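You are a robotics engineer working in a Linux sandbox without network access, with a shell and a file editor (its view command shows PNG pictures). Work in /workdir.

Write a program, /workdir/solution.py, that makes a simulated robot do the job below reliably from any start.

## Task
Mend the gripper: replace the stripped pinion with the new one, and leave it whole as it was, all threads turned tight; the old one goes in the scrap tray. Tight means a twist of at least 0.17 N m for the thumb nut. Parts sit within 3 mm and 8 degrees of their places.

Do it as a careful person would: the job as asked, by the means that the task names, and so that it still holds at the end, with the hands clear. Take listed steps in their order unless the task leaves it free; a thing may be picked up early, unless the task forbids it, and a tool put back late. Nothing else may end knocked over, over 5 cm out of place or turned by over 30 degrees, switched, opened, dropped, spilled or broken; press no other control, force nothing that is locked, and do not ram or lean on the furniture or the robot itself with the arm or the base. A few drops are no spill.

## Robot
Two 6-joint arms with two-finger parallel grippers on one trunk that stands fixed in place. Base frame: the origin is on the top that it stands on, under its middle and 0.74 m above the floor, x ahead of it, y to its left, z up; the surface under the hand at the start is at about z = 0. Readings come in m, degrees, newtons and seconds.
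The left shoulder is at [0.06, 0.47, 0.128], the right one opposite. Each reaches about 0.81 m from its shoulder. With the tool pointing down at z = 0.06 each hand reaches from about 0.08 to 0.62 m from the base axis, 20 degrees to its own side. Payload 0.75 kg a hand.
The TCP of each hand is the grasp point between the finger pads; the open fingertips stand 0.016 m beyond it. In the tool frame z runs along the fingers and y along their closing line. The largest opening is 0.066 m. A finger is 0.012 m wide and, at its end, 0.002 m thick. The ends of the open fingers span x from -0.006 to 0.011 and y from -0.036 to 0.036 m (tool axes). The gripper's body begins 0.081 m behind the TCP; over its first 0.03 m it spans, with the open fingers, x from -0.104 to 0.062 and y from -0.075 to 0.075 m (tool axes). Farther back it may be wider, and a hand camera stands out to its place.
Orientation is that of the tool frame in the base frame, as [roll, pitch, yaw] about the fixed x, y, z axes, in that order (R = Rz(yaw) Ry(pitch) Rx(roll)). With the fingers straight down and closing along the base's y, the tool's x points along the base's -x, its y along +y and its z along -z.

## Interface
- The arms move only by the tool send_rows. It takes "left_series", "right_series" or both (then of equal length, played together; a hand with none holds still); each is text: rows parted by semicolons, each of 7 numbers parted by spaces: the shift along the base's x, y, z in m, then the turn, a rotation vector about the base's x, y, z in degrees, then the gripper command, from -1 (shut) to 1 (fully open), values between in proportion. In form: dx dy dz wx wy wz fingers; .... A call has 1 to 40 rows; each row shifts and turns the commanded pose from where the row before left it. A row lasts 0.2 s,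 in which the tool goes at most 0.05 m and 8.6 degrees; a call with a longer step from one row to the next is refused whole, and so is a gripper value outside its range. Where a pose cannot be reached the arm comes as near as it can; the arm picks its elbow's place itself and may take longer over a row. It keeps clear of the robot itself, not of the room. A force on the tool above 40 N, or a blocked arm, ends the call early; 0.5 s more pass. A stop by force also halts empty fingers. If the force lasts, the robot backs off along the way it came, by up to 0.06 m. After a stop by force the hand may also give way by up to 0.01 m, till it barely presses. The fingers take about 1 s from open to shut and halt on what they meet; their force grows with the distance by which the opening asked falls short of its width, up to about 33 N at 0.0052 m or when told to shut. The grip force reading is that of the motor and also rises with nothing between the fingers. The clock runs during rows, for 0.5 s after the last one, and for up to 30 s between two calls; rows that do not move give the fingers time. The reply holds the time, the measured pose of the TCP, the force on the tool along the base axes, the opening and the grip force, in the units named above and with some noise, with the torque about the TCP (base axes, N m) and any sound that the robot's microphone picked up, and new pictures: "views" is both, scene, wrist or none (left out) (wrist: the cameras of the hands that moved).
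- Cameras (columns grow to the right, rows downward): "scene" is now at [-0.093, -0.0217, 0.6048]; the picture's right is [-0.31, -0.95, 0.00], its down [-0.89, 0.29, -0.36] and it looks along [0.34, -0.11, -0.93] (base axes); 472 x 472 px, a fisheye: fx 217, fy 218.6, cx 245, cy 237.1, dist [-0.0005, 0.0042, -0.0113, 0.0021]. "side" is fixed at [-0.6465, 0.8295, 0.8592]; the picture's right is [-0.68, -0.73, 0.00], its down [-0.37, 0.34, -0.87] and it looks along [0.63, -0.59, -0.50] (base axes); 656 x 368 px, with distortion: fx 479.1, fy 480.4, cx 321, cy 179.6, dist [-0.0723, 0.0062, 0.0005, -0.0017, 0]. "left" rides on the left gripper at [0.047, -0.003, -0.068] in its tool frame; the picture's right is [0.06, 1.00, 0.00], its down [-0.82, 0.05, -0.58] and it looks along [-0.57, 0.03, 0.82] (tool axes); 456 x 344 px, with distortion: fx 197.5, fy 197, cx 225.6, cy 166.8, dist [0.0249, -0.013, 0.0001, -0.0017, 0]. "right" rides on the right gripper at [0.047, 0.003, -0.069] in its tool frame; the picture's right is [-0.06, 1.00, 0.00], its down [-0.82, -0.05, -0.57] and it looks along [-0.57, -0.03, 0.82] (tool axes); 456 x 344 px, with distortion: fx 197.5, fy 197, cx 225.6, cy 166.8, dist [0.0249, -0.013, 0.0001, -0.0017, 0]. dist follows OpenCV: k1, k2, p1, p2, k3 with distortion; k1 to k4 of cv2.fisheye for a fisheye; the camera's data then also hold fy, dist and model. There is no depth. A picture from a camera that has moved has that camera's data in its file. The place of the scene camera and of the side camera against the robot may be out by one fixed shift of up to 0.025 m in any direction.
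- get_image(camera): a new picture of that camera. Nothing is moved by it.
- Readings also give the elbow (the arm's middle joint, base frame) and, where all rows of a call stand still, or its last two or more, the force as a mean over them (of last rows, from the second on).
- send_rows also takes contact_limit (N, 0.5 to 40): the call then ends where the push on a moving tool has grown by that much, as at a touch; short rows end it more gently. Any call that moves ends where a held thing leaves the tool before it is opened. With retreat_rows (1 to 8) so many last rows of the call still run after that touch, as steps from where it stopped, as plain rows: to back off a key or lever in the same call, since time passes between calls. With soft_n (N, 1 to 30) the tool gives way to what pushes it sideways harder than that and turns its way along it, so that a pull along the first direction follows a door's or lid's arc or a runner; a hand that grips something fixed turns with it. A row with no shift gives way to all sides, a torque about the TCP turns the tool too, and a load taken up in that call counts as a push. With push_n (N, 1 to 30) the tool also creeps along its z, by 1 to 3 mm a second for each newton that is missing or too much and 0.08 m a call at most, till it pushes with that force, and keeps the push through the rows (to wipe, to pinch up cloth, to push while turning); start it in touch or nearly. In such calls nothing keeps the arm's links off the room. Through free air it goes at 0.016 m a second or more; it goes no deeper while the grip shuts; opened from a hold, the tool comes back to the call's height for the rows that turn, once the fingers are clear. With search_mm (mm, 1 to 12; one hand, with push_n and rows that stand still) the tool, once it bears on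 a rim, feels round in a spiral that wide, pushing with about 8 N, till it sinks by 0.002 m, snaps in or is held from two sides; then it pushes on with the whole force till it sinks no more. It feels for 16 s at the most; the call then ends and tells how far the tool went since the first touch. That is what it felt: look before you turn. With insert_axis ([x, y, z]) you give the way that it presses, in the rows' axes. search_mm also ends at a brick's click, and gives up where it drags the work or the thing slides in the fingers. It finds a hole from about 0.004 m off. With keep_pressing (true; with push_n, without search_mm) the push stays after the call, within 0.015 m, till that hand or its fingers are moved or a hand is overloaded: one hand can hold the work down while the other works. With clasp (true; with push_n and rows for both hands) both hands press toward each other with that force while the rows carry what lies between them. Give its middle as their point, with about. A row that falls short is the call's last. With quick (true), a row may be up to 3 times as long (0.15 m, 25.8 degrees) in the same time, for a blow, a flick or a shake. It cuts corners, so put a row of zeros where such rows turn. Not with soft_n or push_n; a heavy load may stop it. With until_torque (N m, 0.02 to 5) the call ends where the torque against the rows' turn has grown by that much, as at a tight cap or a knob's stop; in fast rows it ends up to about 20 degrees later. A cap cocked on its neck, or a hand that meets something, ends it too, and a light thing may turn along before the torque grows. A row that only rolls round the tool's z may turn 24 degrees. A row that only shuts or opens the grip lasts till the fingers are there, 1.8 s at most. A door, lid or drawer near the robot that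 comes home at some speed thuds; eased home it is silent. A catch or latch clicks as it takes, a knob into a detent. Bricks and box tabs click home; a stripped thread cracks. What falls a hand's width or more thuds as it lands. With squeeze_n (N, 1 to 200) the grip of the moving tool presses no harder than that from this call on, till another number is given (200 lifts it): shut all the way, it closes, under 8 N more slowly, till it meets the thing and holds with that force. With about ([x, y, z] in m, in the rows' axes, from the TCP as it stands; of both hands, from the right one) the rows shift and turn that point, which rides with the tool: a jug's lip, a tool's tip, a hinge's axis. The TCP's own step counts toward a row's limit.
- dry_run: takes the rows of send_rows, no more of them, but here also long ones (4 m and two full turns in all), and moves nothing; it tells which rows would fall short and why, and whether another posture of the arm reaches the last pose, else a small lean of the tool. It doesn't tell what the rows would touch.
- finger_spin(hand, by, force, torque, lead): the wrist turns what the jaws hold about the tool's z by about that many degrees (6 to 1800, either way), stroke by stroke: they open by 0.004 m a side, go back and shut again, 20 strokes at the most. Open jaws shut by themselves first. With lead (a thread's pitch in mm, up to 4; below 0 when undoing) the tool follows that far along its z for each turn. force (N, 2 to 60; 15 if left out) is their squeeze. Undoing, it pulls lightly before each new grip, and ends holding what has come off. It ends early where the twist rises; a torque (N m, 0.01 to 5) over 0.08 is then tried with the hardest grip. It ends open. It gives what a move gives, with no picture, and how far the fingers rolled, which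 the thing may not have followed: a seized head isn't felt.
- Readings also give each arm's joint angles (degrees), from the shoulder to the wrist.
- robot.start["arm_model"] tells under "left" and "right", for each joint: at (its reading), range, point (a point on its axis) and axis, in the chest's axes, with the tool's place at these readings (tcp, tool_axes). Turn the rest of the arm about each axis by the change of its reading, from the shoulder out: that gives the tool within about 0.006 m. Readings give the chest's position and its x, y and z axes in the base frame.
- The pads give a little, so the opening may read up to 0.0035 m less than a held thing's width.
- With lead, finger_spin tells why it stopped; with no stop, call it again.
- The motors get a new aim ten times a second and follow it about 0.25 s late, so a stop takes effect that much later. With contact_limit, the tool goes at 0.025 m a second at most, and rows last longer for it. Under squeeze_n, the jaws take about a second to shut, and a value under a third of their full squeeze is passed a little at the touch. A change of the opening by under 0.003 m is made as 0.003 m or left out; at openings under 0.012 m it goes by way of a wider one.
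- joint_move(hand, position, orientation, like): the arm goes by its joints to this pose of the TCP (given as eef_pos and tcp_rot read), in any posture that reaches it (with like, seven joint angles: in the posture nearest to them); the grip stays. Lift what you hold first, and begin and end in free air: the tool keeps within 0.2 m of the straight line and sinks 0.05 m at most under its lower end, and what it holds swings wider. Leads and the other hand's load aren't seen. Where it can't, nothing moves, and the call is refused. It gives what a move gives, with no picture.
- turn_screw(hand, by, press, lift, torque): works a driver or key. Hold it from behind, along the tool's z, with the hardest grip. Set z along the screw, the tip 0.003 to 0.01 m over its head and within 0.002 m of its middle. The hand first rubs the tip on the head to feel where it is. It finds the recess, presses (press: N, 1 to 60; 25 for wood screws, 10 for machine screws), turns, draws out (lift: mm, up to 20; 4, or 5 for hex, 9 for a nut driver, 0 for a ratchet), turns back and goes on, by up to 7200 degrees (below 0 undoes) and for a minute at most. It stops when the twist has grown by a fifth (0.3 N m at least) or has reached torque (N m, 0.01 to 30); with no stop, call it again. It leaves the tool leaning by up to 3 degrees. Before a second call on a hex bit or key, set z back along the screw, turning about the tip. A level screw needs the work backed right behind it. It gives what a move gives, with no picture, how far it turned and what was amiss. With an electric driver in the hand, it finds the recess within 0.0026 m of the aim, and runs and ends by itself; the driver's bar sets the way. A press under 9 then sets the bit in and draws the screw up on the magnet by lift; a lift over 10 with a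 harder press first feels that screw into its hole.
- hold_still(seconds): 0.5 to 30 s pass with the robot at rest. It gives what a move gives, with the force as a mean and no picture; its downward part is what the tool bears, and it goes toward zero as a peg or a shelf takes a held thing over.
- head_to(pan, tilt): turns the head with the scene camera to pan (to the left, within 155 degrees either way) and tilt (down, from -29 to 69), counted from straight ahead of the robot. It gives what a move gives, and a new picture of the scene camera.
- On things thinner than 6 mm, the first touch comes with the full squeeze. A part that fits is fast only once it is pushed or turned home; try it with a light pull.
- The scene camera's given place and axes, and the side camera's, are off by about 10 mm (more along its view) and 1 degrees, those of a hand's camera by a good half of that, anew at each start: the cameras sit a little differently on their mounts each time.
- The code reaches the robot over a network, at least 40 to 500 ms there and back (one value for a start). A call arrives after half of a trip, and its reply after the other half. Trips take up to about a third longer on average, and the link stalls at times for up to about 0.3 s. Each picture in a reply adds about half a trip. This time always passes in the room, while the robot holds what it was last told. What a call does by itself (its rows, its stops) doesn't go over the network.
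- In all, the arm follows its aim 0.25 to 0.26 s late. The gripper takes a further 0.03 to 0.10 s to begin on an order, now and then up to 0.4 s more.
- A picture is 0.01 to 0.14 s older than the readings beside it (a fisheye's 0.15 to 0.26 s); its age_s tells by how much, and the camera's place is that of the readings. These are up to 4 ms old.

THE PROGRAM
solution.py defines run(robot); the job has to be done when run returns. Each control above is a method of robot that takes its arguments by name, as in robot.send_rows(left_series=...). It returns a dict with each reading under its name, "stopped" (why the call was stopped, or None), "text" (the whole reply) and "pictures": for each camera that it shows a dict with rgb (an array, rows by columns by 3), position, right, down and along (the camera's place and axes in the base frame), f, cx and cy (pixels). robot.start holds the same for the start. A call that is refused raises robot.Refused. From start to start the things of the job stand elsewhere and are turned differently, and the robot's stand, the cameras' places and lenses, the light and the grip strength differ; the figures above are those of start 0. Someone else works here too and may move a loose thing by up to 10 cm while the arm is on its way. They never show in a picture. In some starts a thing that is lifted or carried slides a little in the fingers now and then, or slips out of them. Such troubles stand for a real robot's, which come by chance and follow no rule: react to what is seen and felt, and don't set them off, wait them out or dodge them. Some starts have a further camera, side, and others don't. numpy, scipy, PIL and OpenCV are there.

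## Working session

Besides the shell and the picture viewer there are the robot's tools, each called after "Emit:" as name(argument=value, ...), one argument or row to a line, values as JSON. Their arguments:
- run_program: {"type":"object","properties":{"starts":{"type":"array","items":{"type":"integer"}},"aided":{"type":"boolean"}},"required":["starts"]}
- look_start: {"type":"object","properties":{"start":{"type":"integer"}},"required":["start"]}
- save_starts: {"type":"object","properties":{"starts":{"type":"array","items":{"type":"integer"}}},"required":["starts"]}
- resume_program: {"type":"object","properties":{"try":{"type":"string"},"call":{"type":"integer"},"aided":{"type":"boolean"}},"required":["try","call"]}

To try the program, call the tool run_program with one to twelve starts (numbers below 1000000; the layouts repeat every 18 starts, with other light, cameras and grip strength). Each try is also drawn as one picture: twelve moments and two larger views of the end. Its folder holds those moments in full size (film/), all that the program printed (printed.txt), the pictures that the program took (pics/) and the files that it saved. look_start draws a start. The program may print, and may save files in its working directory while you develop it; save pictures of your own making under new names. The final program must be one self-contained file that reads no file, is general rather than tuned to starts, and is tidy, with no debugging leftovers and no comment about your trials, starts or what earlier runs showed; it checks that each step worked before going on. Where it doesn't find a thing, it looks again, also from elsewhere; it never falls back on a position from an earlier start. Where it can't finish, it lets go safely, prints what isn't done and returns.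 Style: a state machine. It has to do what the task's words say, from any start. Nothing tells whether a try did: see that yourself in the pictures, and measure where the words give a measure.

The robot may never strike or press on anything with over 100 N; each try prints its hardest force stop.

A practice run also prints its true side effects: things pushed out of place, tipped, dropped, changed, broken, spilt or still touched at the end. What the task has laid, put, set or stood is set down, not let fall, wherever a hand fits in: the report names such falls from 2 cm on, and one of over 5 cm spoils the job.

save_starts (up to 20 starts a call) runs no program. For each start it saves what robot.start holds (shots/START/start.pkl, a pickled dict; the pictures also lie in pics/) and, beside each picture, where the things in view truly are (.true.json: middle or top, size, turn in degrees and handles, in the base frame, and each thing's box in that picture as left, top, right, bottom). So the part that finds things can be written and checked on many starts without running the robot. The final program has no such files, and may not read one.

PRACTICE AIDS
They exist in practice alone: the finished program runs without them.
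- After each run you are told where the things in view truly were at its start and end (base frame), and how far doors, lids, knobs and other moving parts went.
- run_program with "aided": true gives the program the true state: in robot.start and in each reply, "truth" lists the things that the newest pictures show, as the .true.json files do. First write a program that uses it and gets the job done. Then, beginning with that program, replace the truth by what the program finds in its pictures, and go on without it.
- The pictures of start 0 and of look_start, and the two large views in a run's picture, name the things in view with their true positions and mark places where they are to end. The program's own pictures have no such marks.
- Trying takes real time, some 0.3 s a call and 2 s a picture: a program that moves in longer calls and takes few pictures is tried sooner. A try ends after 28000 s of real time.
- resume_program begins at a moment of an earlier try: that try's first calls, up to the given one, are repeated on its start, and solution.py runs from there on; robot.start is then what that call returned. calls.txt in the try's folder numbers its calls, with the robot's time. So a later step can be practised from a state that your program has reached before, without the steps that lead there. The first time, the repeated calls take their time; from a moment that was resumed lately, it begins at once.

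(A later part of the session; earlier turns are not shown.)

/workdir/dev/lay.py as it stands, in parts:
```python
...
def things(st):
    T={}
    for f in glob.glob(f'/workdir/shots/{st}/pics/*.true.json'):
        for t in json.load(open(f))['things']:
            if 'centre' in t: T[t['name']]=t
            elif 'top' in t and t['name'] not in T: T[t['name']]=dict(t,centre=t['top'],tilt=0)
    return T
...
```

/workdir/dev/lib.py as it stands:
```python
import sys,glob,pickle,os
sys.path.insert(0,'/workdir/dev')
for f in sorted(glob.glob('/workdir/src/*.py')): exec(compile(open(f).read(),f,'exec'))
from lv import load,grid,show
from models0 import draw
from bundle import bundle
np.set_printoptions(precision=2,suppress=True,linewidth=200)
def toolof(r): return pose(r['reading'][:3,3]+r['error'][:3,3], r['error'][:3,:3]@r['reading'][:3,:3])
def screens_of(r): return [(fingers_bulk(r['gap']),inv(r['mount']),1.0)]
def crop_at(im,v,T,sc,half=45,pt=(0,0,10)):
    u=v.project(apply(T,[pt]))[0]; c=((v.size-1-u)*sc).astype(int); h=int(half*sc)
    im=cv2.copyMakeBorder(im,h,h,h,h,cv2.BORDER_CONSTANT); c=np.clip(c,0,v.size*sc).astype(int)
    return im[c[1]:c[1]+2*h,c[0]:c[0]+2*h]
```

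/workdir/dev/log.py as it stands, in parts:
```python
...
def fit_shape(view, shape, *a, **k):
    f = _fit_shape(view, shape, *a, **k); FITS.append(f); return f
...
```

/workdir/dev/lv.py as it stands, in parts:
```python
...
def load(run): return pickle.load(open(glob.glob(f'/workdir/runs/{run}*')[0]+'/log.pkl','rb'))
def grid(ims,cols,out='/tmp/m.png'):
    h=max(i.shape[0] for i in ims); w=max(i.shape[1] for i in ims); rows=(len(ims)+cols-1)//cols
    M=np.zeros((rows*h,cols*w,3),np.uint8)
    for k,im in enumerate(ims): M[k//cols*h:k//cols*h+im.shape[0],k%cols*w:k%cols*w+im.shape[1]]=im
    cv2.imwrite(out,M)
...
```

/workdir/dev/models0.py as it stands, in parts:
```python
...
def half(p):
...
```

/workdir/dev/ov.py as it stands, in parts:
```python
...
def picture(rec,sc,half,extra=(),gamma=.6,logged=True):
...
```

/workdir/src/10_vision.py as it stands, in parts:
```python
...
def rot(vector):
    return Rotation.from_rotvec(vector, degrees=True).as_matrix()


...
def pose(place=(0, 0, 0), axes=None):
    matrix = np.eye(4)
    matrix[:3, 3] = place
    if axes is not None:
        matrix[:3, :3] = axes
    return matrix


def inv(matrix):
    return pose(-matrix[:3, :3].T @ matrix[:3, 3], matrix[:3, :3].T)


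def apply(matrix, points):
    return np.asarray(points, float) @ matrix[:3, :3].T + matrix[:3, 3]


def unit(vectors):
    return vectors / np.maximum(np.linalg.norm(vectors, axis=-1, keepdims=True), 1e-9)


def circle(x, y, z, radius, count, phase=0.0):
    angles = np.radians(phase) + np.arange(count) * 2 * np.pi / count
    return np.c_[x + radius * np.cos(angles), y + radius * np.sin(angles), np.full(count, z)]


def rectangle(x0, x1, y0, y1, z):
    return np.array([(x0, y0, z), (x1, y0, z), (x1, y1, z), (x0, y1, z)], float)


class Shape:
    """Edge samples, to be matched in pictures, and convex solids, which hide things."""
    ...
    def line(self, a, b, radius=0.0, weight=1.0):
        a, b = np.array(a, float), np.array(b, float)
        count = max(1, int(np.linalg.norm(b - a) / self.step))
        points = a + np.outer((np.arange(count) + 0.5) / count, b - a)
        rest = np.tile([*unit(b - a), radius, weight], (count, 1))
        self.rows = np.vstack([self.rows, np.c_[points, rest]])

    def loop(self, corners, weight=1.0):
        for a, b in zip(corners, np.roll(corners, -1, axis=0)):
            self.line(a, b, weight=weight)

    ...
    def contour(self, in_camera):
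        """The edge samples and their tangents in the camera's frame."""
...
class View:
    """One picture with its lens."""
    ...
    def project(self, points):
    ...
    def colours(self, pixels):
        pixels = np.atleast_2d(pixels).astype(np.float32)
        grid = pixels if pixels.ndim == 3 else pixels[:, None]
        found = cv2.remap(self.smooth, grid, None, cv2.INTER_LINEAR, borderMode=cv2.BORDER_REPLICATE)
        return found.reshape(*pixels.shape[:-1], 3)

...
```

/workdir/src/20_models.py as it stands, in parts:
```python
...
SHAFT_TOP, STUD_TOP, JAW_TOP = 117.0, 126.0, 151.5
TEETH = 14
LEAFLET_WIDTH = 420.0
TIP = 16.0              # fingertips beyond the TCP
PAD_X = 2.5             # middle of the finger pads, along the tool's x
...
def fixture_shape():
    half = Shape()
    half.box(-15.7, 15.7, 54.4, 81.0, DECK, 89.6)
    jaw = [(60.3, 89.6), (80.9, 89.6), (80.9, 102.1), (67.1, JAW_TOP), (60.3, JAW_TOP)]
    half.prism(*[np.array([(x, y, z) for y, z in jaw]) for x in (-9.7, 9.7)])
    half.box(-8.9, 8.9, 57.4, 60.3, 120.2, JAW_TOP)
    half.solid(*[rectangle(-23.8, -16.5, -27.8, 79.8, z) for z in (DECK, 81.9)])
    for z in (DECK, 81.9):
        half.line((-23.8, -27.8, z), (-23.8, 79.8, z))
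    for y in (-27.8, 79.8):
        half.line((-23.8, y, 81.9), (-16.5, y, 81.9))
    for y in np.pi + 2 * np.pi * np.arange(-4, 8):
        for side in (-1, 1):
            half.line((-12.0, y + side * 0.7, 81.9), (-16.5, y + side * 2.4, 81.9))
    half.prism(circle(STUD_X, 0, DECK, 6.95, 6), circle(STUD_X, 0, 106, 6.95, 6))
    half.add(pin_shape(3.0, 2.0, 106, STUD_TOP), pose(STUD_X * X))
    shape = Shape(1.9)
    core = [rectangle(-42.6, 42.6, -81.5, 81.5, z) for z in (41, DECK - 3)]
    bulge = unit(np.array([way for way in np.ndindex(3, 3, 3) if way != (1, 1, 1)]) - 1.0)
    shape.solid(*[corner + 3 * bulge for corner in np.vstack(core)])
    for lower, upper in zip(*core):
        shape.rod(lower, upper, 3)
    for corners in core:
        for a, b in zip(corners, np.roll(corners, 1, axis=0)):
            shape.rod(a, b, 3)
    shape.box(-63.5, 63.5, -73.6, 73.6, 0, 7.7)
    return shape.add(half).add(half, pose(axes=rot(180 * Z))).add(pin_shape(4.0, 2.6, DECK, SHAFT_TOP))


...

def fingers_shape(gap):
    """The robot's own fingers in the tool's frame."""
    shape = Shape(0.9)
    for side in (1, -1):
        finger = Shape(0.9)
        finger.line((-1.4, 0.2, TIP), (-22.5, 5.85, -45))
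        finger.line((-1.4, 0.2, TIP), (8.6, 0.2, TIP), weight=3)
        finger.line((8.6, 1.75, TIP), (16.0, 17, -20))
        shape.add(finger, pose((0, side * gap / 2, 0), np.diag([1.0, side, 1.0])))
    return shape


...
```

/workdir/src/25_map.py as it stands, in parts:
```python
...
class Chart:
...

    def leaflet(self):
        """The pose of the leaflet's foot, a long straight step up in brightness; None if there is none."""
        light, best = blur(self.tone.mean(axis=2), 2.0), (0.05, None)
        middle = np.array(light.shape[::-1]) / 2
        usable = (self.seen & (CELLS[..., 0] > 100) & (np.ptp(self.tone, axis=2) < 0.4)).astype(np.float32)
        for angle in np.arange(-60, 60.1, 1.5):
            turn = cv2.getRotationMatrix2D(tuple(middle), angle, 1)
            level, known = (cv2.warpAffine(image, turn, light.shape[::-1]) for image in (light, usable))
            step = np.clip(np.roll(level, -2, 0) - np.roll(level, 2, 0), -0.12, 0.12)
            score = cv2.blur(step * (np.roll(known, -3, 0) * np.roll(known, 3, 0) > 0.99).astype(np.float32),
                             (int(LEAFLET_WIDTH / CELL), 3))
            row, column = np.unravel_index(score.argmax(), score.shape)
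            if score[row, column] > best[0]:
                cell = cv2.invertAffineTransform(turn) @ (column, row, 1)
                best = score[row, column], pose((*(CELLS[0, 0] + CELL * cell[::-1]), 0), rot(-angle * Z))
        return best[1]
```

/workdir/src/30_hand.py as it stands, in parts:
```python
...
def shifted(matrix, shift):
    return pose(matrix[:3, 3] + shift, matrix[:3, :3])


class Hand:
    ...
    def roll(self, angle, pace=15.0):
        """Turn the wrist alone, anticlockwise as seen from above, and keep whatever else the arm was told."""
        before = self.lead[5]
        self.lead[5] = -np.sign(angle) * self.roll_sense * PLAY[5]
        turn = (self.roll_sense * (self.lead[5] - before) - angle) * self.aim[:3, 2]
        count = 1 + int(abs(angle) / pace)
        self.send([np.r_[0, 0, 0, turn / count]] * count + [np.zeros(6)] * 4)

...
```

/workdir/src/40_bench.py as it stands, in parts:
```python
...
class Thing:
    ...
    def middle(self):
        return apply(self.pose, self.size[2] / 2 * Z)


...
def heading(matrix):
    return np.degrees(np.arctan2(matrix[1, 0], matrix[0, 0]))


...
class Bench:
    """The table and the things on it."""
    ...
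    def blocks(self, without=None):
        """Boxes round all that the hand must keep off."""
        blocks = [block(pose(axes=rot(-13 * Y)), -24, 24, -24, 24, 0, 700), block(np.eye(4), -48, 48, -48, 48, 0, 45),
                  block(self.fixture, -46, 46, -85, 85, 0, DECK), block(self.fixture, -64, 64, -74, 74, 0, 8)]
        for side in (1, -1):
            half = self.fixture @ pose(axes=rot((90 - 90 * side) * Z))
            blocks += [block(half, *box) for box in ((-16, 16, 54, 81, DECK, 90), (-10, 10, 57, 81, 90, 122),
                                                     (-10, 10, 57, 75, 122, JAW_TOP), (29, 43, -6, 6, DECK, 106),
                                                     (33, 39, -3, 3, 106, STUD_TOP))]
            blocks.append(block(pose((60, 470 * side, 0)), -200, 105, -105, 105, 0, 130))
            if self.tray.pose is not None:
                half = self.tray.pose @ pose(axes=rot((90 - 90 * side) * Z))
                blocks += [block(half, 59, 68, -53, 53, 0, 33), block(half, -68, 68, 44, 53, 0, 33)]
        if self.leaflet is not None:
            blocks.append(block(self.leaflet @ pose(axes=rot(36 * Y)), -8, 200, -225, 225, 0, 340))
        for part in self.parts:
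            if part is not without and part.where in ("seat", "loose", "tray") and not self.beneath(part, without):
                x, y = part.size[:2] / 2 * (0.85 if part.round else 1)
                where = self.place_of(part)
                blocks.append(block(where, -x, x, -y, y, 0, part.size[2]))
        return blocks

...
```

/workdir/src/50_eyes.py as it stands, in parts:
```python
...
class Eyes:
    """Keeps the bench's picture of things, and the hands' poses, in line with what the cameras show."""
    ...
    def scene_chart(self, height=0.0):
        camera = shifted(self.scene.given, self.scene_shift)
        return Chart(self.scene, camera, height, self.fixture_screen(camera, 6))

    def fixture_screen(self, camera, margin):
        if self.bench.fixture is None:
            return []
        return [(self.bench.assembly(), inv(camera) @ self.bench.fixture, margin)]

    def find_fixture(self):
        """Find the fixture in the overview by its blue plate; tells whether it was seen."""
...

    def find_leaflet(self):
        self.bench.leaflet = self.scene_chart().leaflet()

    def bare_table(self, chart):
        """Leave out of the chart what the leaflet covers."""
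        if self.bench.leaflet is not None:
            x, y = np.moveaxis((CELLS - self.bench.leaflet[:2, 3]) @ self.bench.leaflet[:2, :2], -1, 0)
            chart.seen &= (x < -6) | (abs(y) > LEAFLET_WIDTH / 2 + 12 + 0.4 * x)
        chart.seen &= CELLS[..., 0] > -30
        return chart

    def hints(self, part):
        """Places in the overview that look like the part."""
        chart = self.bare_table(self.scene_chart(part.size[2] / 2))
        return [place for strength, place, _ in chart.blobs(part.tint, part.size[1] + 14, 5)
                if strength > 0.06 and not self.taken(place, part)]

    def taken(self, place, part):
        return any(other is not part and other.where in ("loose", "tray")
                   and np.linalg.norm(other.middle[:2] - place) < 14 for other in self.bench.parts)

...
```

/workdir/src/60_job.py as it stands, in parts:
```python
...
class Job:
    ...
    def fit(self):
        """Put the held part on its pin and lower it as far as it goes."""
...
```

View /tmp/m.png

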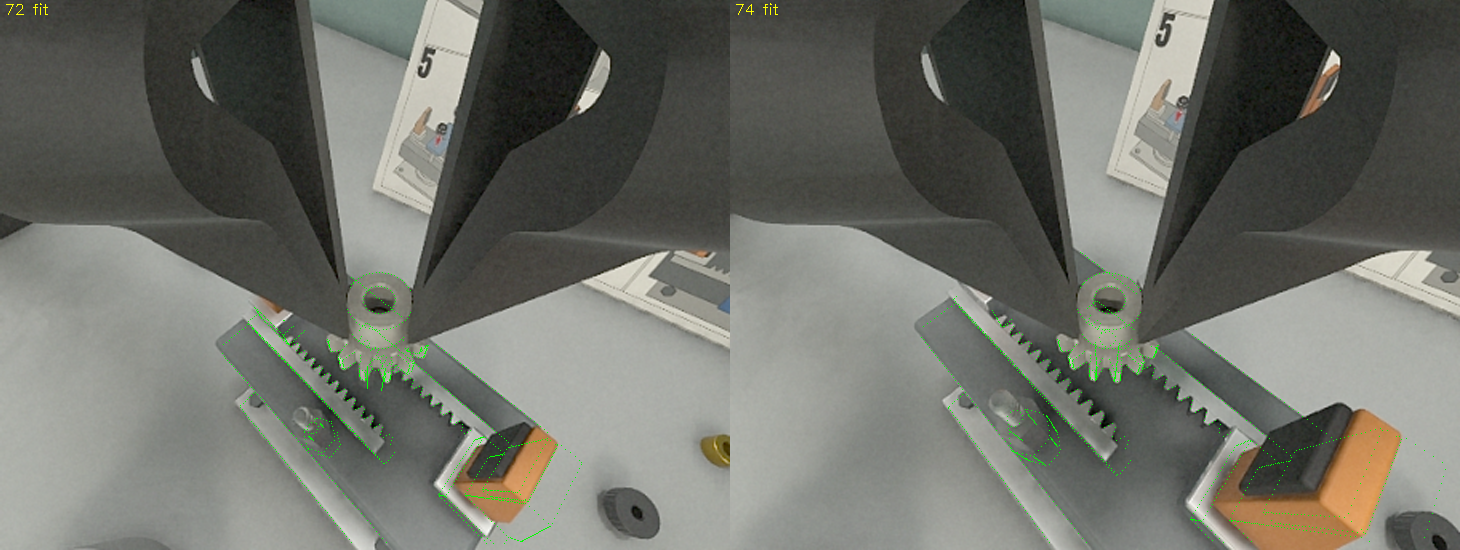

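```bash
cd /workdir; OPENBLAS_NUM_THREADS=1 python3 - <<'E'
exec(open('/workdir/dev/ov.py').read().split("if __name__")[0])
ims=[]
for s in (16,9,5):
    L=load(f'016_start{s}'); r=[x for x in L if x['side']=='scene'][0]
    ims.append(picture(r,1,0,gamma=.8))
grid(ims,3)
E
python3 dev/lay.py | cut -c1-200
```

```text
0 [0.14, -0.07] [([0.196, 0.231], -20.0, 0), ([0.082, -0.23], -118.0, 0), ([0.431, -0.004], -80.0, 0)] ['light switch rocker']
1 [0.14, 0.03] [([0.26, 0.109], -78.0, 0), ([0.153, -0.272], -56.0, 0), ([0.44, 0.159], -102.0, 0)] ['peg stand']
2 [0.19, -0.02] [([0.291, 0.056], 42.0, 34), ([0.103, -0.177], -121.0, 0), ([0.49, 0.022], -98.0, 0)] ['peg stand']
3 [0.19, -0.02] [([0.286, 0.071], 100.0, 0), ([0.3, -0.323], -98.0, 0), ([0.49, -0.075], -94.0, 0)] ['peg stand', 'light switch rocker']
4 [0.14, 0.03] [([0.238, 0.217], 164.0, 0), ([0.152, -0.21], -116.0, 0), ([0.392, 0.046], -87.0, 0)] ['peg stand']
5 [0.14, 0.03] [([0.232, 0.005], -78.0, 0), ([0.151, -0.142], -80.0, 0), ([0.382, -0.055], -87.0, 0)] ['peg stand']
6 [0.19, 0.03] [([0.279, 0.019], -83.0, 0), ([0.298, -0.202], -104.0, 0), ([0.513, -0.022], -90.0, 0)] ['peg stand']
7 [0.14, 0.03] [([0.091, 0.22], -128.0, 0), ([0.119, -0.185], -117.0, 0), ([0.419, -0.015], -77.0, 0)] ['peg stand', 'light switch rocker', 'second light switch rocker']
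8 [0.14, 0.03] [([0.209, 0.324], 11.0, 0), ([0.161, -0.261], -56.0, 0), ([0.448, 0.095], -89.0, 0)] ['peg stand']
9 [0.14, 0.03] [([0.231, 0.185], -162.0, 29), ([0.22, -0.175], -94.0, 0), ([0.404, 0.12], -92.0, 0)] ['peg stand']
10 [0.14, -0.07] [([0.139, 0.24], -126.0, 0), ([0.185, -0.271], -78.0, 0), ([0.345, 0.036], -91.0, 0)] ['peg stand']
11 [0.14, 0.03] [([0.106, 0.169], -171.0, 0), ([0.075, -0.263], -59.0, 0), ([0.394, 0.006], -80.0, 0)] ['peg stand']
12 [0.14, 0.03] [([0.07, 0.24], 91.0, 0), ([0.076, -0.236], -113.0, 0), ([0.377, -0.021], -79.0, 0)] ['peg stand']
13 [0.19, -0.02] [([0.274, 0.192], -156.0, 0), ([0.104, -0.241], -93.0, 0), ([0.497, -0.055], -81.0, 0)] ['peg stand']
14 [0.14, -0.07] [([0.172, 0.264], 22.0, 0), ([0.048, -0.27], -86.0, 0), ([0.339, 0.021], -98.0, 0)] []
15 [0.14, -0.07] [([0.229, 0.228], -108.0, 0), ([0.04, -0.23], -114.0, 0), ([0.417, -0.05], -81.0, 0)] ['light switch rocker']
16 [0.19, -0.02] [([0.314, 0.184], -168.0, 0), ([0.175, -0.232], -98.0, 0), ([0.409, -0.104], -85.0, 0)] ['peg stand']
17 [0.19, 0.03] [([0.284, 0.333], -128.0, 0), ([0.182, -0.272], -103.0, 0), ([0.488, 0.039], -91.0, 0)] ['peg stand']
```

View /tmp/m.png

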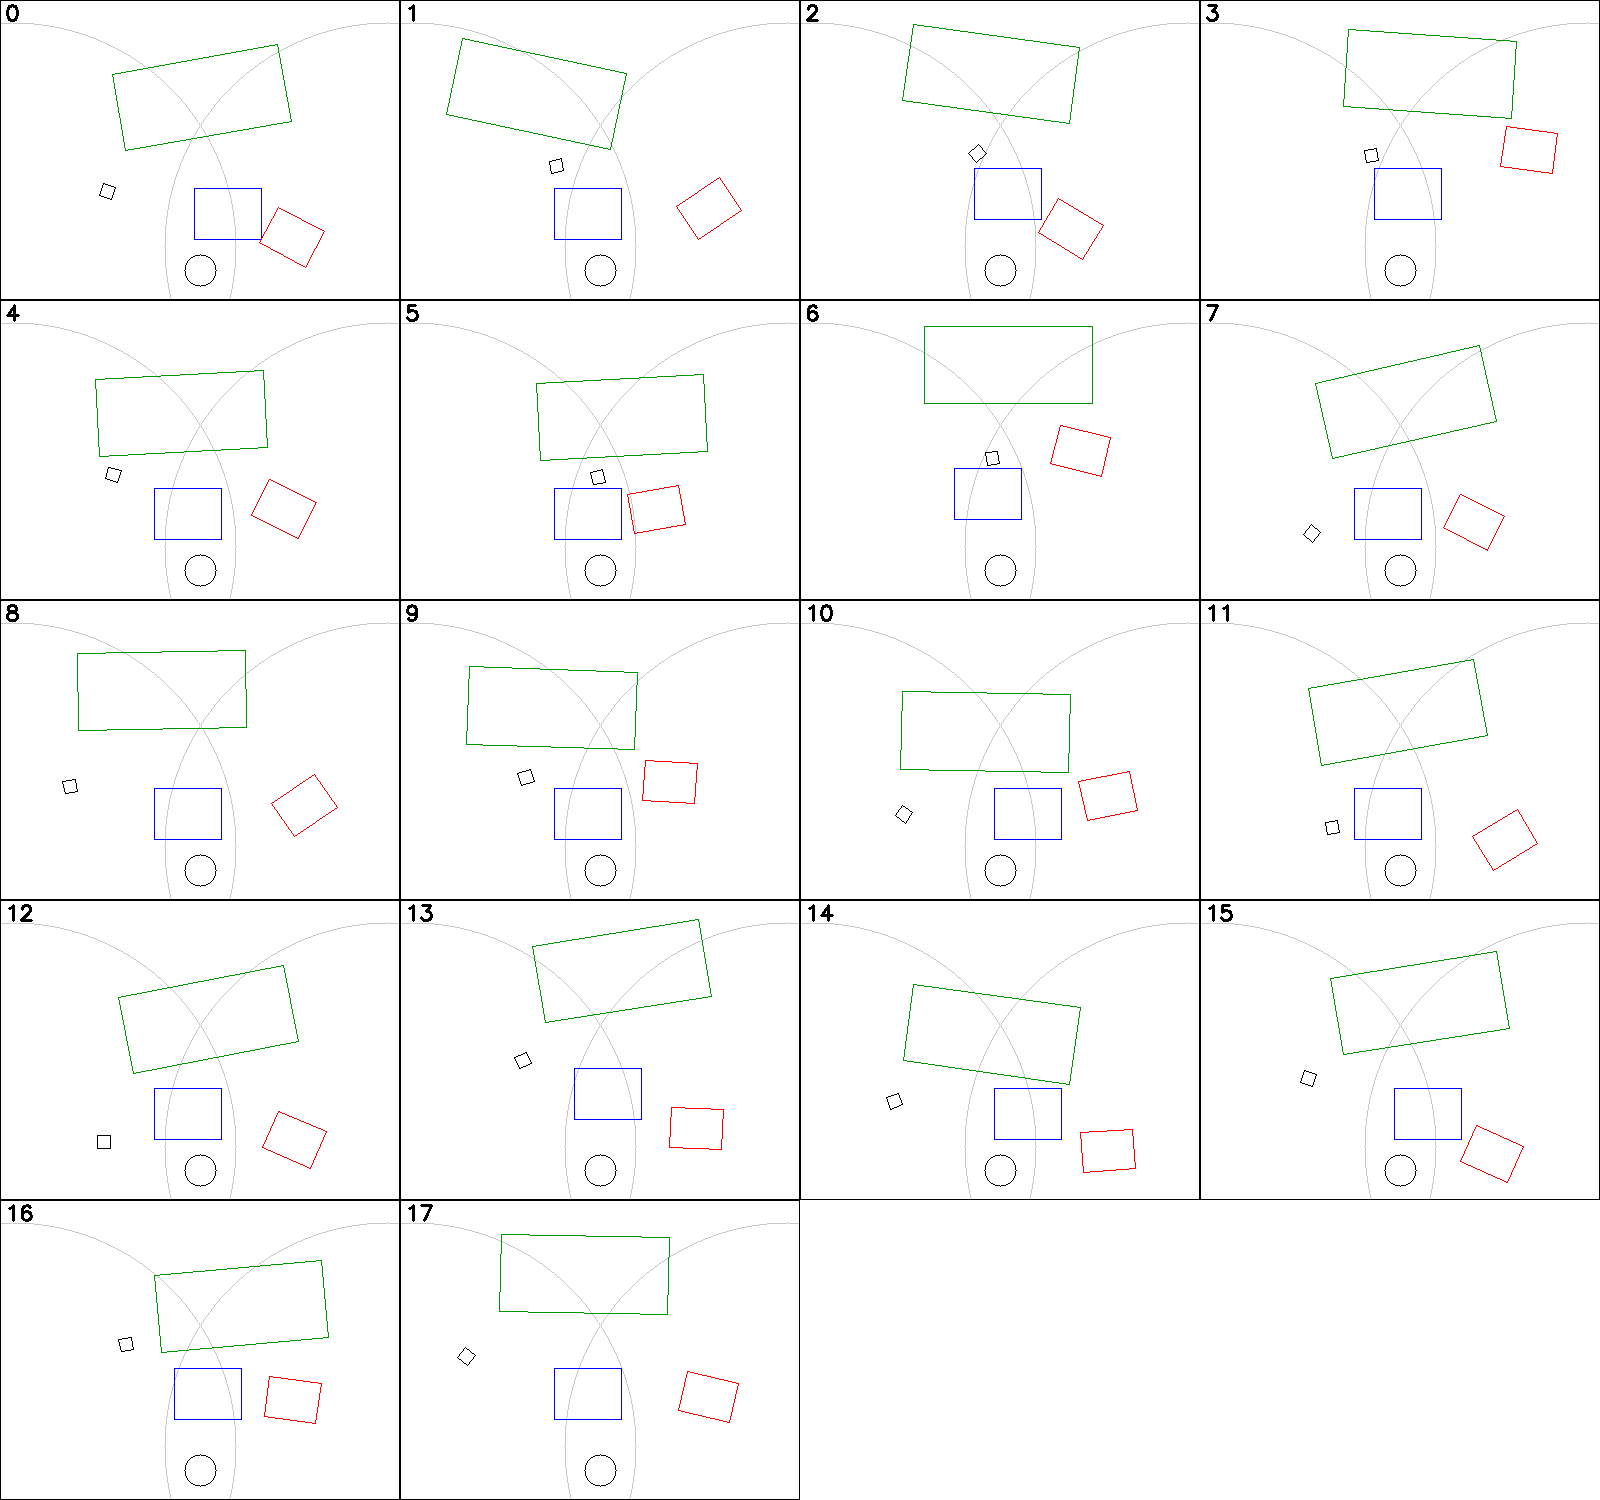

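```bash
cd /workdir; OPENBLAS_NUM_THREADS=1 python3 - <<'E'
exec(open('/workdir/dev/ov.py').read().split("if __name__")[0])
ims=[]
for s in (16,9,5):
    L=load(f'016_start{s}'); r=[x for x in L if x['side']=='scene'][0]
    ims.append(picture(r,1,0,gamma=.8))
grid(ims,3)
import json
for t in json.load(open(glob.glob('shots/16/pics/*scene*.true.json')[0]))['things']: print({k:v for k,v in t.items() if k!='box'})
E
```

```text
{'name': 'new pinion', 'centre': [0.314, 0.184, 0.01], 'size': [0.031, 0.032, 0.02], 'yaw': -168.0, 'tilt': 0, 'foot_top_z': [0.0, 0.02]}
{'name': 'bridge plate', 'centre': [0.19, -0.02, 0.11], 'size': [0.04, 0.098, 0.008], 'yaw': -90.0, 'tilt': 0, 'foot_top_z': [0.106, 0.114]}
{'name': 'thumb nut', 'centre': [0.154, -0.02, 0.124], 'size': [0.025, 0.024, 0.02], 'yaw': -90.0, 'tilt': 0, 'foot_top_z': [0.114, 0.134]}
{'name': 'thumb nut', 'centre': [0.226, -0.02, 0.124], 'size': [0.025, 0.024, 0.02], 'yaw': -90.0, 'tilt': 0, 'foot_top_z': [0.114, 0.134]}
{'name': 'stripped pinion', 'centre': [0.19, -0.02, 0.084], 'size': [0.031, 0.032, 0.02], 'yaw': -90.0, 'tilt': 0, 'foot_top_z': [0.074, 0.094]}
{'name': 'scrap tray', 'top': [0.175, -0.232, 0.004], 'size': [0.124, 0.094], 'yaw': -98.0}
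{'name': 'leaflet', 'centre': [0.409, -0.104, 0.133], 'size': [0.42, 0.193, 0.265], 'yaw': -85.0, 'tilt': 0, 'foot_top_z': [0.0, 0.265]}
{'name': 'peg stand', 'centre': [0.21, 0.22, 0.012], 'size': [0.07, 0.07, 0.024], 'yaw': -90.0, 'tilt': 0, 'foot_top_z': [0.0, 0.024]}
{'name': 'scrap tray', 'centre': [0.175, -0.232, 0.016], 'size': [0.13, 0.1, 0.032], 'yaw': -98.0, 'tilt': 0, 'foot_top_z': [0.0, 0.032]}
```

View /tmp/m.png

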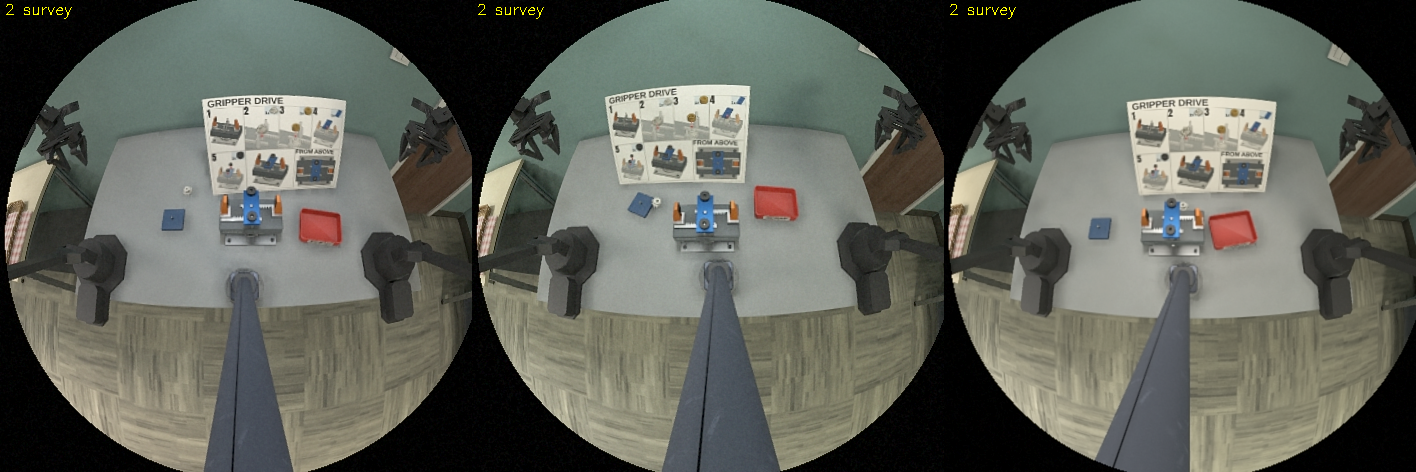

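```bash
cd /workdir; cat > /tmp/a.py <<'E'
exec(open('/workdir/dev/ov.py').read().split("if __name__")[0])
from lay import things
from scipy.optimize import minimize
import time
def truth_leaf(st):
    t=things(st)['leaflet']; return pose((*(1000*np.array(t['centre'][:2])),0),rot((t['yaw']+90)*Z))@pose((-96.5,0,0))
def scene_of(st):
    s=pickle.load(open(f'shots/{st}/start.pkl','rb')); return View(s['pictures']['scene'])
def sheet(x0,z0,x1,z1,w=210):
    s=Shape(8); s.loop(np.array([(x0,-w,z0),(x0,w,z0),(x1,w,z1),(x1,-w,z1)],float)); return s
ims=[]
for st in (0,1,2,16):
    v=scene_of(st); T=inv(v.given)@truth_leaf(st)
    im=cv2.resize(v.rgb[...,::-1].copy(),None,fx=2,fy=2,interpolation=cv2.INTER_CUBIC)
    for sh,c in ((sheet(0,0,193,265),(0,0,255)),(sheet(0,0,130,265),(0,255,0))):
        for p in v.project(sh.contour(T)[0]): cv2.circle(im,tuple(((p+.5)*2).astype(int)),1,c,-1)
    c=(v.project(apply(T,[(60,0,130)]))[0]*2).astype(int); im=cv2.copyMakeBorder(im,200,200,200,200,0)[c[1]+30:c[1]+370,c[0]:c[0]+400]
    ims.append(im)
grid(ims,4)
E
OPENBLAS_NUM_THREADS=1 python3 /tmp/a.py
```

```text
(no output)
```

View /tmp/m.png

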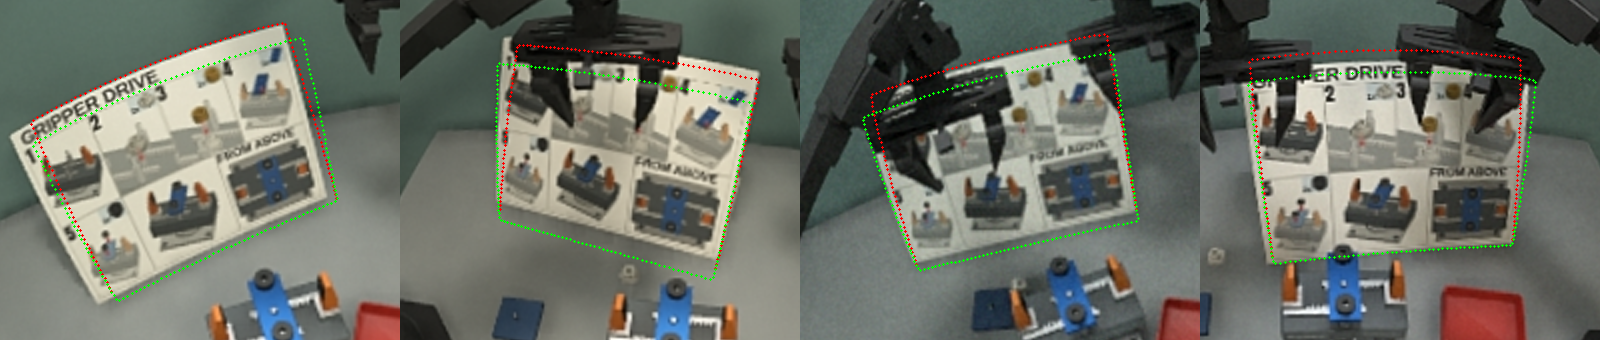

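```bash
cd /workdir; python3 - <<'E'
import re
p='src/20_models.py'; s=open(p).read()
s=s.replace("LEAFLET_WIDTH = 420.0\n","LEAFLET_WIDTH, LEAFLET_HEIGHT, LEAFLET_LEAN = 420.0, 328.0, 36.0\n")
s=s.replace("TEETH = 14\n","TEETH = 14\nRACK_PITCH = 2 * np.pi\n").replace("for y in np.pi + 2 * np.pi * np.arange(-4, 8):","for y in RACK_PITCH * np.arange(-3.5, 8):")
s=s.replace('''def fingers_shape(gap):''','''def leaflet_rim(inset):
    """Points round the leaflet, that far inside its edge; the origin is the middle of its foot."""
    corners = rectangle(inset, LEAFLET_HEIGHT - inset, inset - LEAFLET_WIDTH / 2, LEAFLET_WIDTH / 2 - inset, 0)
    sides = [np.linspace(a, b, 14)[1:-1] for a, b in zip(corners, np.roll(corners, -1, axis=0))]
    return np.vstack(sides) @ rot((90 - LEAFLET_LEAN) * Y)


def fingers_shape(gap):''')
open(p,'w').write(s)
p='src/25_map.py'; s=open(p).read()
s=s[:s.index("\n    def leaflet(self):")]
open(p,'w').write(s)
p='src/50_eyes.py'; s=open(p).read()
s=s.replace('''        self.bench.leaflet = self.scene_chart().leaflet()
''','''        """Find the leaflet in the overview by its white margin: first all round, then exactly by its lower half."""
        view, seen_from = self.scene, inv(shifted(self.scene.given, self.scene_shift))

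        def brightest(middle, reach, step, insets, top):
            places = middle[:2] + np.mgrid[-reach[0]:reach[0] + 1:step, -reach[1]:reach[1] + 1:step].reshape(2, -1).T
            low, found = leaflet_rim(0)[:, 2] < top, []
            for yaw in middle[2] + np.linspace(-reach[2], reach[2], 13):
                rims = [leaflet_rim(inset)[low] @ rot(-yaw * Z) + np.c_[places, 0 * places[:, 0]][:, None]
                        for inset in insets]
                pixels = [view.project(apply(seen_from, rim.reshape(-1, 3))).reshape(len(places), -1, 2) for rim in rims]
                inner, outer = (np.log(view.colours(spots).mean(axis=2) + 8) for spots in pixels)
                contrast = np.where(outer > np.log(45), np.clip(inner - outer, -0.2, 0.2), 0).mean(axis=1)
                found.append((contrast.max(), (*places[contrast.argmax()], yaw)))
            return max(found)

        contrast, rough = brightest(np.array((340, 0, 0)), (160, 260, 30), 10, (9, -16), np.inf)
        if contrast > 0.0:
            x, y, yaw = brightest(np.array(rough), (24, 24, 6), 3, (4, -7), 130)[1]
            self.bench.leaflet = pose((x, y, 0), rot(yaw * Z))
        return contrast
''')
open(p,'w').write(s)
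p='src/40_bench.py'; s=open(p).read()
s=s.replace("self.leaflet @ pose(axes=rot(36 * Y))","self.leaflet @ pose(axes=rot(LEAFLET_LEAN * Y))")
open(p,'w').write(s)
E
cat > /tmp/a.py <<'E'
exec(open('/workdir/dev/ov.py').read().split("if __name__")[0])
from lay import things
import time
def truth_leaf(st):
    t=things(st)['leaflet']; return pose((*(1000*np.array(t['centre'][:2])),0),rot((t['yaw']+90)*Z))@pose((-96.5,0,0))
def test(v,st):
    B=Bench(); E=Eyes(None,B); E.scene=v; E.find_fixture()
    d=1000*np.array(things(st)['bridge plate']['centre'][:2])-B.fixture[:2,3]; E.scene_shift[:2]+=d; B.fixture[:2,3]+=d
    t0=time.time(); c=E.find_leaflet(); T=inv(truth_leaf(st))@B.leaflet
    return '%d: %.2f (%.0f %.0f %.0f)'%(st,c,T[0,3],T[1,3],heading(T)), time.time()-t0
out=[]
for st in (0,5,7,9,13,16):
    r=[x for x in load(f'016_start{st}') if x['side']=='scene'][0]; out.append(test(View(r['picture']),st))
print([o[0] for o in out],out[0][1]); out=[]
for st in range(36):
    s=pickle.load(open(f'shots/{st}/start.pkl','rb')); out.append(test(View(s['pictures']['scene']),st)[0])
print(out)
E
OPENBLAS_NUM_THREADS=1 python3 /tmp/a.py
```

```text
['0: 0.14 (2 10 -1)', '5: 0.14 (-33 -5 3)', '7: 0.14 (-23 -4 8)', '9: 0.16 (-38 7 -4)', '13: 0.14 (5 1 -2)', '16: 0.13 (1 2 -1)'] 0.3508729934692383Traceback (most recent call last):
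  File "/tmp/a.py", line 16, in <module>
    s=pickle.load(open(f'shots/{st}/start.pkl','rb')); out.append(test(View(s['pictures']['scene']),st)[0])
                                                                  ~~~~^^^^^^^^^^^^^^^^^^^^^^^^^^^^^^^^^
  File "/tmp/a.py", line 9, in test
    t0=time.time(); c=E.find_leaflet(); T=inv(truth_leaf(st))@B.leaflet
                                              ~~~~~~~~~~^^^^
  File "/tmp/a.py", line 5, in truth_leaf
    t=things(st)['leaflet']; return pose((*(1000*np.array(t['centre'][:2])),0),rot((t['yaw']+90)*Z))@pose((-96.5,0,0))
      ~~~~~~~~~~^^^^^^^^^^^
KeyError: 'leaflet'
```

```bash
cd /workdir; cat > /tmp/a.py <<'E'
exec(open('/workdir/dev/ov.py').read().split("if __name__")[0])
from lay import things
def truth_leaf(st):
    t=things(st%18)['leaflet']; return pose((*(1000*np.array(t['centre'][:2])),0),rot((t['yaw']+90)*Z))@pose((-96.5,0,0))
ims=[]
for st in (5,7,9,16):
    r=[x for x in load(f'016_start{st}') if x['side']=='scene'][0]; v=View(r['picture'])
    B=Bench(); E=Eyes(None,B); E.scene=v; E.find_fixture()
    d=1000*np.array(things(st)['bridge plate']['centre'][:2])-B.fixture[:2,3]; E.scene_shift[:2]+=d; B.fixture[:2,3]+=d
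    E.find_leaflet(); S=inv(shifted(v.given,E.scene_shift)); print(E.scene_shift)
    im=cv2.resize(v.rgb[...,::-1].copy(),None,fx=2.5,fy=2.5,interpolation=cv2.INTER_CUBIC)
    for T,c in ((truth_leaf(st),(0,255,0)),(B.leaflet,(0,0,255))):
        for p in v.project(apply(S@T,leaflet_rim(0))): cv2.circle(im,tuple(((p+.5)*2.5).astype(int)),1,c,-1)
    c=(v.project(apply(S@B.leaflet,[(90,0,130)]))[0]*2.5).astype(int); im=cv2.copyMakeBorder(im,200,200,200,200,0)[c[1]+30:c[1]+370,c[0]:c[0]+400]
    ims.append(im)
grid(ims,4)
E
OPENBLAS_NUM_THREADS=1 python3 /tmp/a.py
```

```text
[-10.4  -15.89  -3.19]
[-11.7  -12.89  -8.18]
[-12.82   0.52 -31.92]
[  9.18  -5.09 -10.94]
```

View /tmp/m.png

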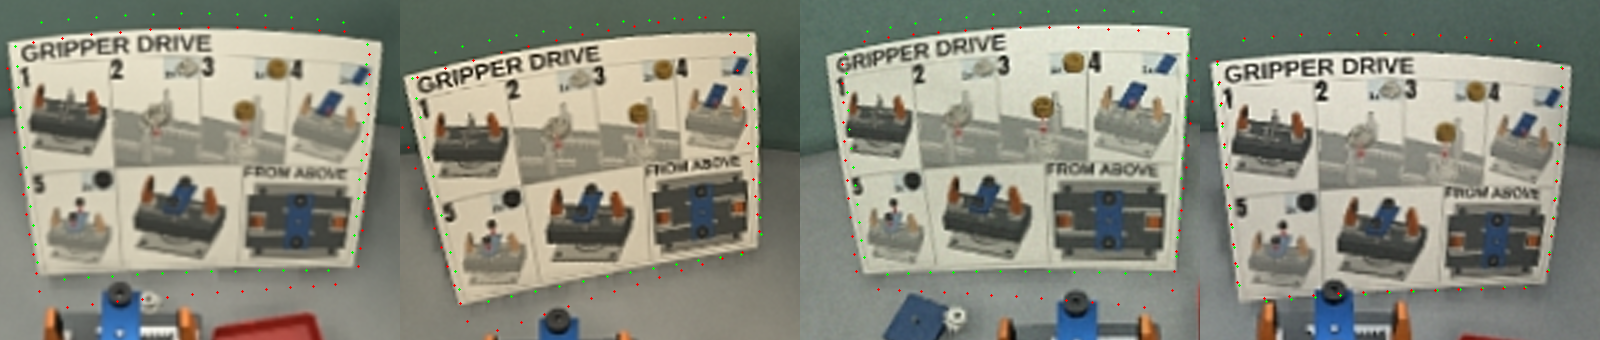

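```bash
cd /workdir; cat > /tmp/a.py <<'E'
exec(open('/workdir/dev/ov.py').read().split("if __name__")[0])
from lay import things
from scipy.optimize import least_squares
def truth_leaf(st):
    t=things(st%18)['leaflet']; return pose((*(1000*np.array(t['centre'][:2])),0),rot((t['yaw']+90)*Z))@pose((-96.5,0,0))
def sheet(x1,z1,w=210):
    s=Shape(6); s.loop(np.array([(0,-w,0),(0,w,0),(x1,w,z1),(x1,-w,z1)],float)); return s
R=[]
for st in (0,5,7,9,13,16):
    r=[x for x in load(f'016_start{st}') if x['side']=='scene'][0]; v=View(r['picture'])
    B=Bench(); E=Eyes(None,B); E.scene=v; E.find_fixture()
    d=1000*np.array(things(st)['bridge plate']['centre'][:2])-B.fixture[:2,3]; E.scene_shift[:2]+=d; B.fixture[:2,3]+=d
    S=inv(shifted(v.given,E.scene_shift)); G=S@truth_leaf(st); row=[]
    for x1 in range(110,200,10):
        f=fit_shape(v,sheet(x1,265),G,G,(1,1,1,5,5,5),reaches=(6,4,3,2,1.5)); row.append(f.support)
    print(st,np.array(row)); R.append(row)
print(np.arange(110,200,10),np.mean(R,0))
E
OPENBLAS_NUM_THREADS=1 python3 /tmp/a.py
```

```text
0 [0.61 0.79 0.84 1.   0.99 0.76 0.69 0.68 0.68]
5 [0.67 0.71 0.83 1.   1.   0.84 0.73 0.67 0.67]
7 [0.66 0.73 0.84 1.   1.   0.79 0.7  0.68 0.57]
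9 [0.62 0.83 0.84 1.   0.99 0.81 0.84 0.54 0.56]
13 [0.61 0.78 0.84 1.   0.99 0.78 0.69 0.68 0.62]
16 [0.59 0.67 0.8  0.96 0.96 0.77 0.7  0.65 0.64]
[110 120 130 140 150 160 170 180 190] [0.63 0.75 0.83 0.99 0.99 0.79 0.72 0.65 0.62]
```

```bash
cd /workdir; python3 - <<'E'
import re
p='src/20_models.py'; s=open(p).read()
s=s.replace("420.0, 328.0, 36.0","420.0, 302.0, 28.5")
a=s.index("def leaflet_rim"); b=s.index("def fingers_shape")
s=s[:a]+'''def leaflet_shape(inset=0.0, step=6.0):
    """A line round the leaflet, that far inside its edge; the origin is the middle of its foot."""
    shape, side = Shape(step), LEAFLET_WIDTH / 2 - inset
    shape.loop(rectangle(inset, LEAFLET_HEIGHT - inset, -side, side, 0) @ rot((90 - LEAFLET_LEAN) * Y))
    return shape


'''+s[b:]
open(p,'w').write(s)
p='src/50_eyes.py'; s=open(p).read()
a=s.index("    def find_leaflet"); b=s.index("    def bare_table")
s=s[:a]+'''    def find_leaflet(self):
        """Find the leaflet in the overview by its white margin; tells whether it was seen."""
        view, camera = self.scene, shifted(self.scene.given, self.scene_shift)
        places = np.mgrid[180:520:10, -260:261:10, :1].reshape(3, -1).T
        rim, guesses = leaflet_shape(step=30).rows, []
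        inward = unit(np.cross(rim[:, 3:6], rot(LEAFLET_LEAN * Y) @ X))
        for yaw in range(-30, 31, 4):
            lines = [(rim[:, :3] + inset * inward) @ rot(-yaw * Z) + places[:, None] for inset in (6, -14)]
            pixels = [view.project(apply(inv(camera), line.reshape(-1, 3))).reshape(len(places), -1, 2) for line in lines]
            inner, outer = (np.log(view.colours(spots).mean(axis=2) + 8) for spots in pixels)
            contrast = (np.clip(inner - outer, -0.2, 0.2) * (outer > np.log(45))).mean(axis=1)
            guesses.append((contrast.max(), inv(camera) @ pose(places[contrast.argmax()], rot(yaw * Z))))
        guesses.sort(key=lambda pair: -pair[0])
        best = max((fit_shape(view, leaflet_shape(), guess, guess, (1, 1, 4, 15, 15, 6), self.fixture_screen(camera, 3),
                              (6, 4, 3, 2, 1.5)) for _, guess in guesses[:3]), key=lambda fit: fit.support)
        ray = camera[:3, :3] @ best.pose[:3, 3]
        self.bench.leaflet = pose(camera[:3, 3] - ray * camera[2, 3] / ray[2], rot(heading(camera @ best.pose) * Z))
        return best.support

'''+s[b:]
open(p,'w').write(s)
E
cat > /tmp/a.py <<'E'
exec(open('/workdir/dev/ov.py').read().split("if __name__")[0])
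from lay import things
import time
def truth_leaf(st):
    t=things(st%18)['leaflet']; return pose((*(1000*np.array(t['centre'][:2])),0),rot((t['yaw']+90)*Z))@pose((-96.5,0,0))
def test(v,st):
    B=Bench(); E=Eyes(None,B); E.scene=v; E.find_fixture()
    d=1000*np.array(things(st%18)['bridge plate']['centre'][:2])-B.fixture[:2,3]; E.scene_shift[:2]+=d; B.fixture[:2,3]+=d
    t0=time.time(); c=E.find_leaflet(); T=inv(truth_leaf(st))@B.leaflet
    return '%d: %.2f (%.0f %.0f %.0f)'%(st,c,T[0,3],T[1,3],heading(T)), time.time()-t0
out=[]
rim=leaflet_shape(step=30).rows; print(rim[0,:3],unit(np.cross(rim[:, 3:6], rot(LEAFLET_LEAN * Y) @ X))[0])
for st in (0,5,7,9,13,16):
    r=[x for x in load(f'016_start{st}') if x['side']=='scene'][0]; out.append(test(View(r['picture']),st))
print([o[0] for o in out],out[0][1]); out=[]
for st in range(36):
    s=pickle.load(open(f'shots/{st}/start.pkl','rb')); out.append(test(View(s['pictures']['scene']),st)[0])
print(out)
E
OPENBLAS_NUM_THREADS=1 python3 /tmp/a.py
```

```text
[   7.21 -210.     13.27] [-0.  1.  0.]
['0: 0.99 (1 5 1)', '5: 1.00 (6 -1 -1)', '7: 1.00 (6 4 1)', '9: 1.00 (5 3 1)', '13: 1.00 (3 -0 -0)', '16: 1.00 (4 1 0)'] 0.4144148826599121
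['0: 1.00 (2 5 1)', '1: 0.82 (6 4 1)', '2: 0.76 (0 1 1)', '3: 0.80 (6 -1 -0)', '4: 0.78 (2 0 0)', '5: 0.84 (6 -0 -1)', '6: 0.67 (2 -1 -1)', '7: 0.97 (6 4 1)', '8: 0.80 (3 -0 -0)', '9: 0.80 (3 1 1)', '10: 0.87 (3 -2 -1)', '11: 0.81 (3 -1 1)', '12: 0.80 (3 0 -0)', '13: 0.81 (3 -0 0)', '14: 1.00 (1 2 0)', '15: 0.99 (2 -2 0)', '16: 0.86 (4 1 0)', '17: 0.81 (2 -1 0)', '18: 0.99 (2 -6 -1)', '19: 0.78 (4 -3 -0)', '20: 0.72 (4 -0 -1)', '21: 0.84 (2 -1 -0)', '22: 0.81 (3 -1 0)', '23: 0.83 (5 -2 -1)', '24: 0.75 (4 6 1)', '25: 0.83 (5 3 0)', '26: 0.72 (1 6 1)', '27: 0.88 (4 -0 -1)', '28: 1.00 (5 2 0)', '29: 0.74 (2 -4 0)', '30: 0.83 (4 1 0)', '31: 0.77 (3 1 0)', '32: 1.00 (3 3 0)', '33: 1.00 (2 -4 -1)', '34: 0.79 (5 -1 1)', '35: 0.75 (6 -4 -0)']
```

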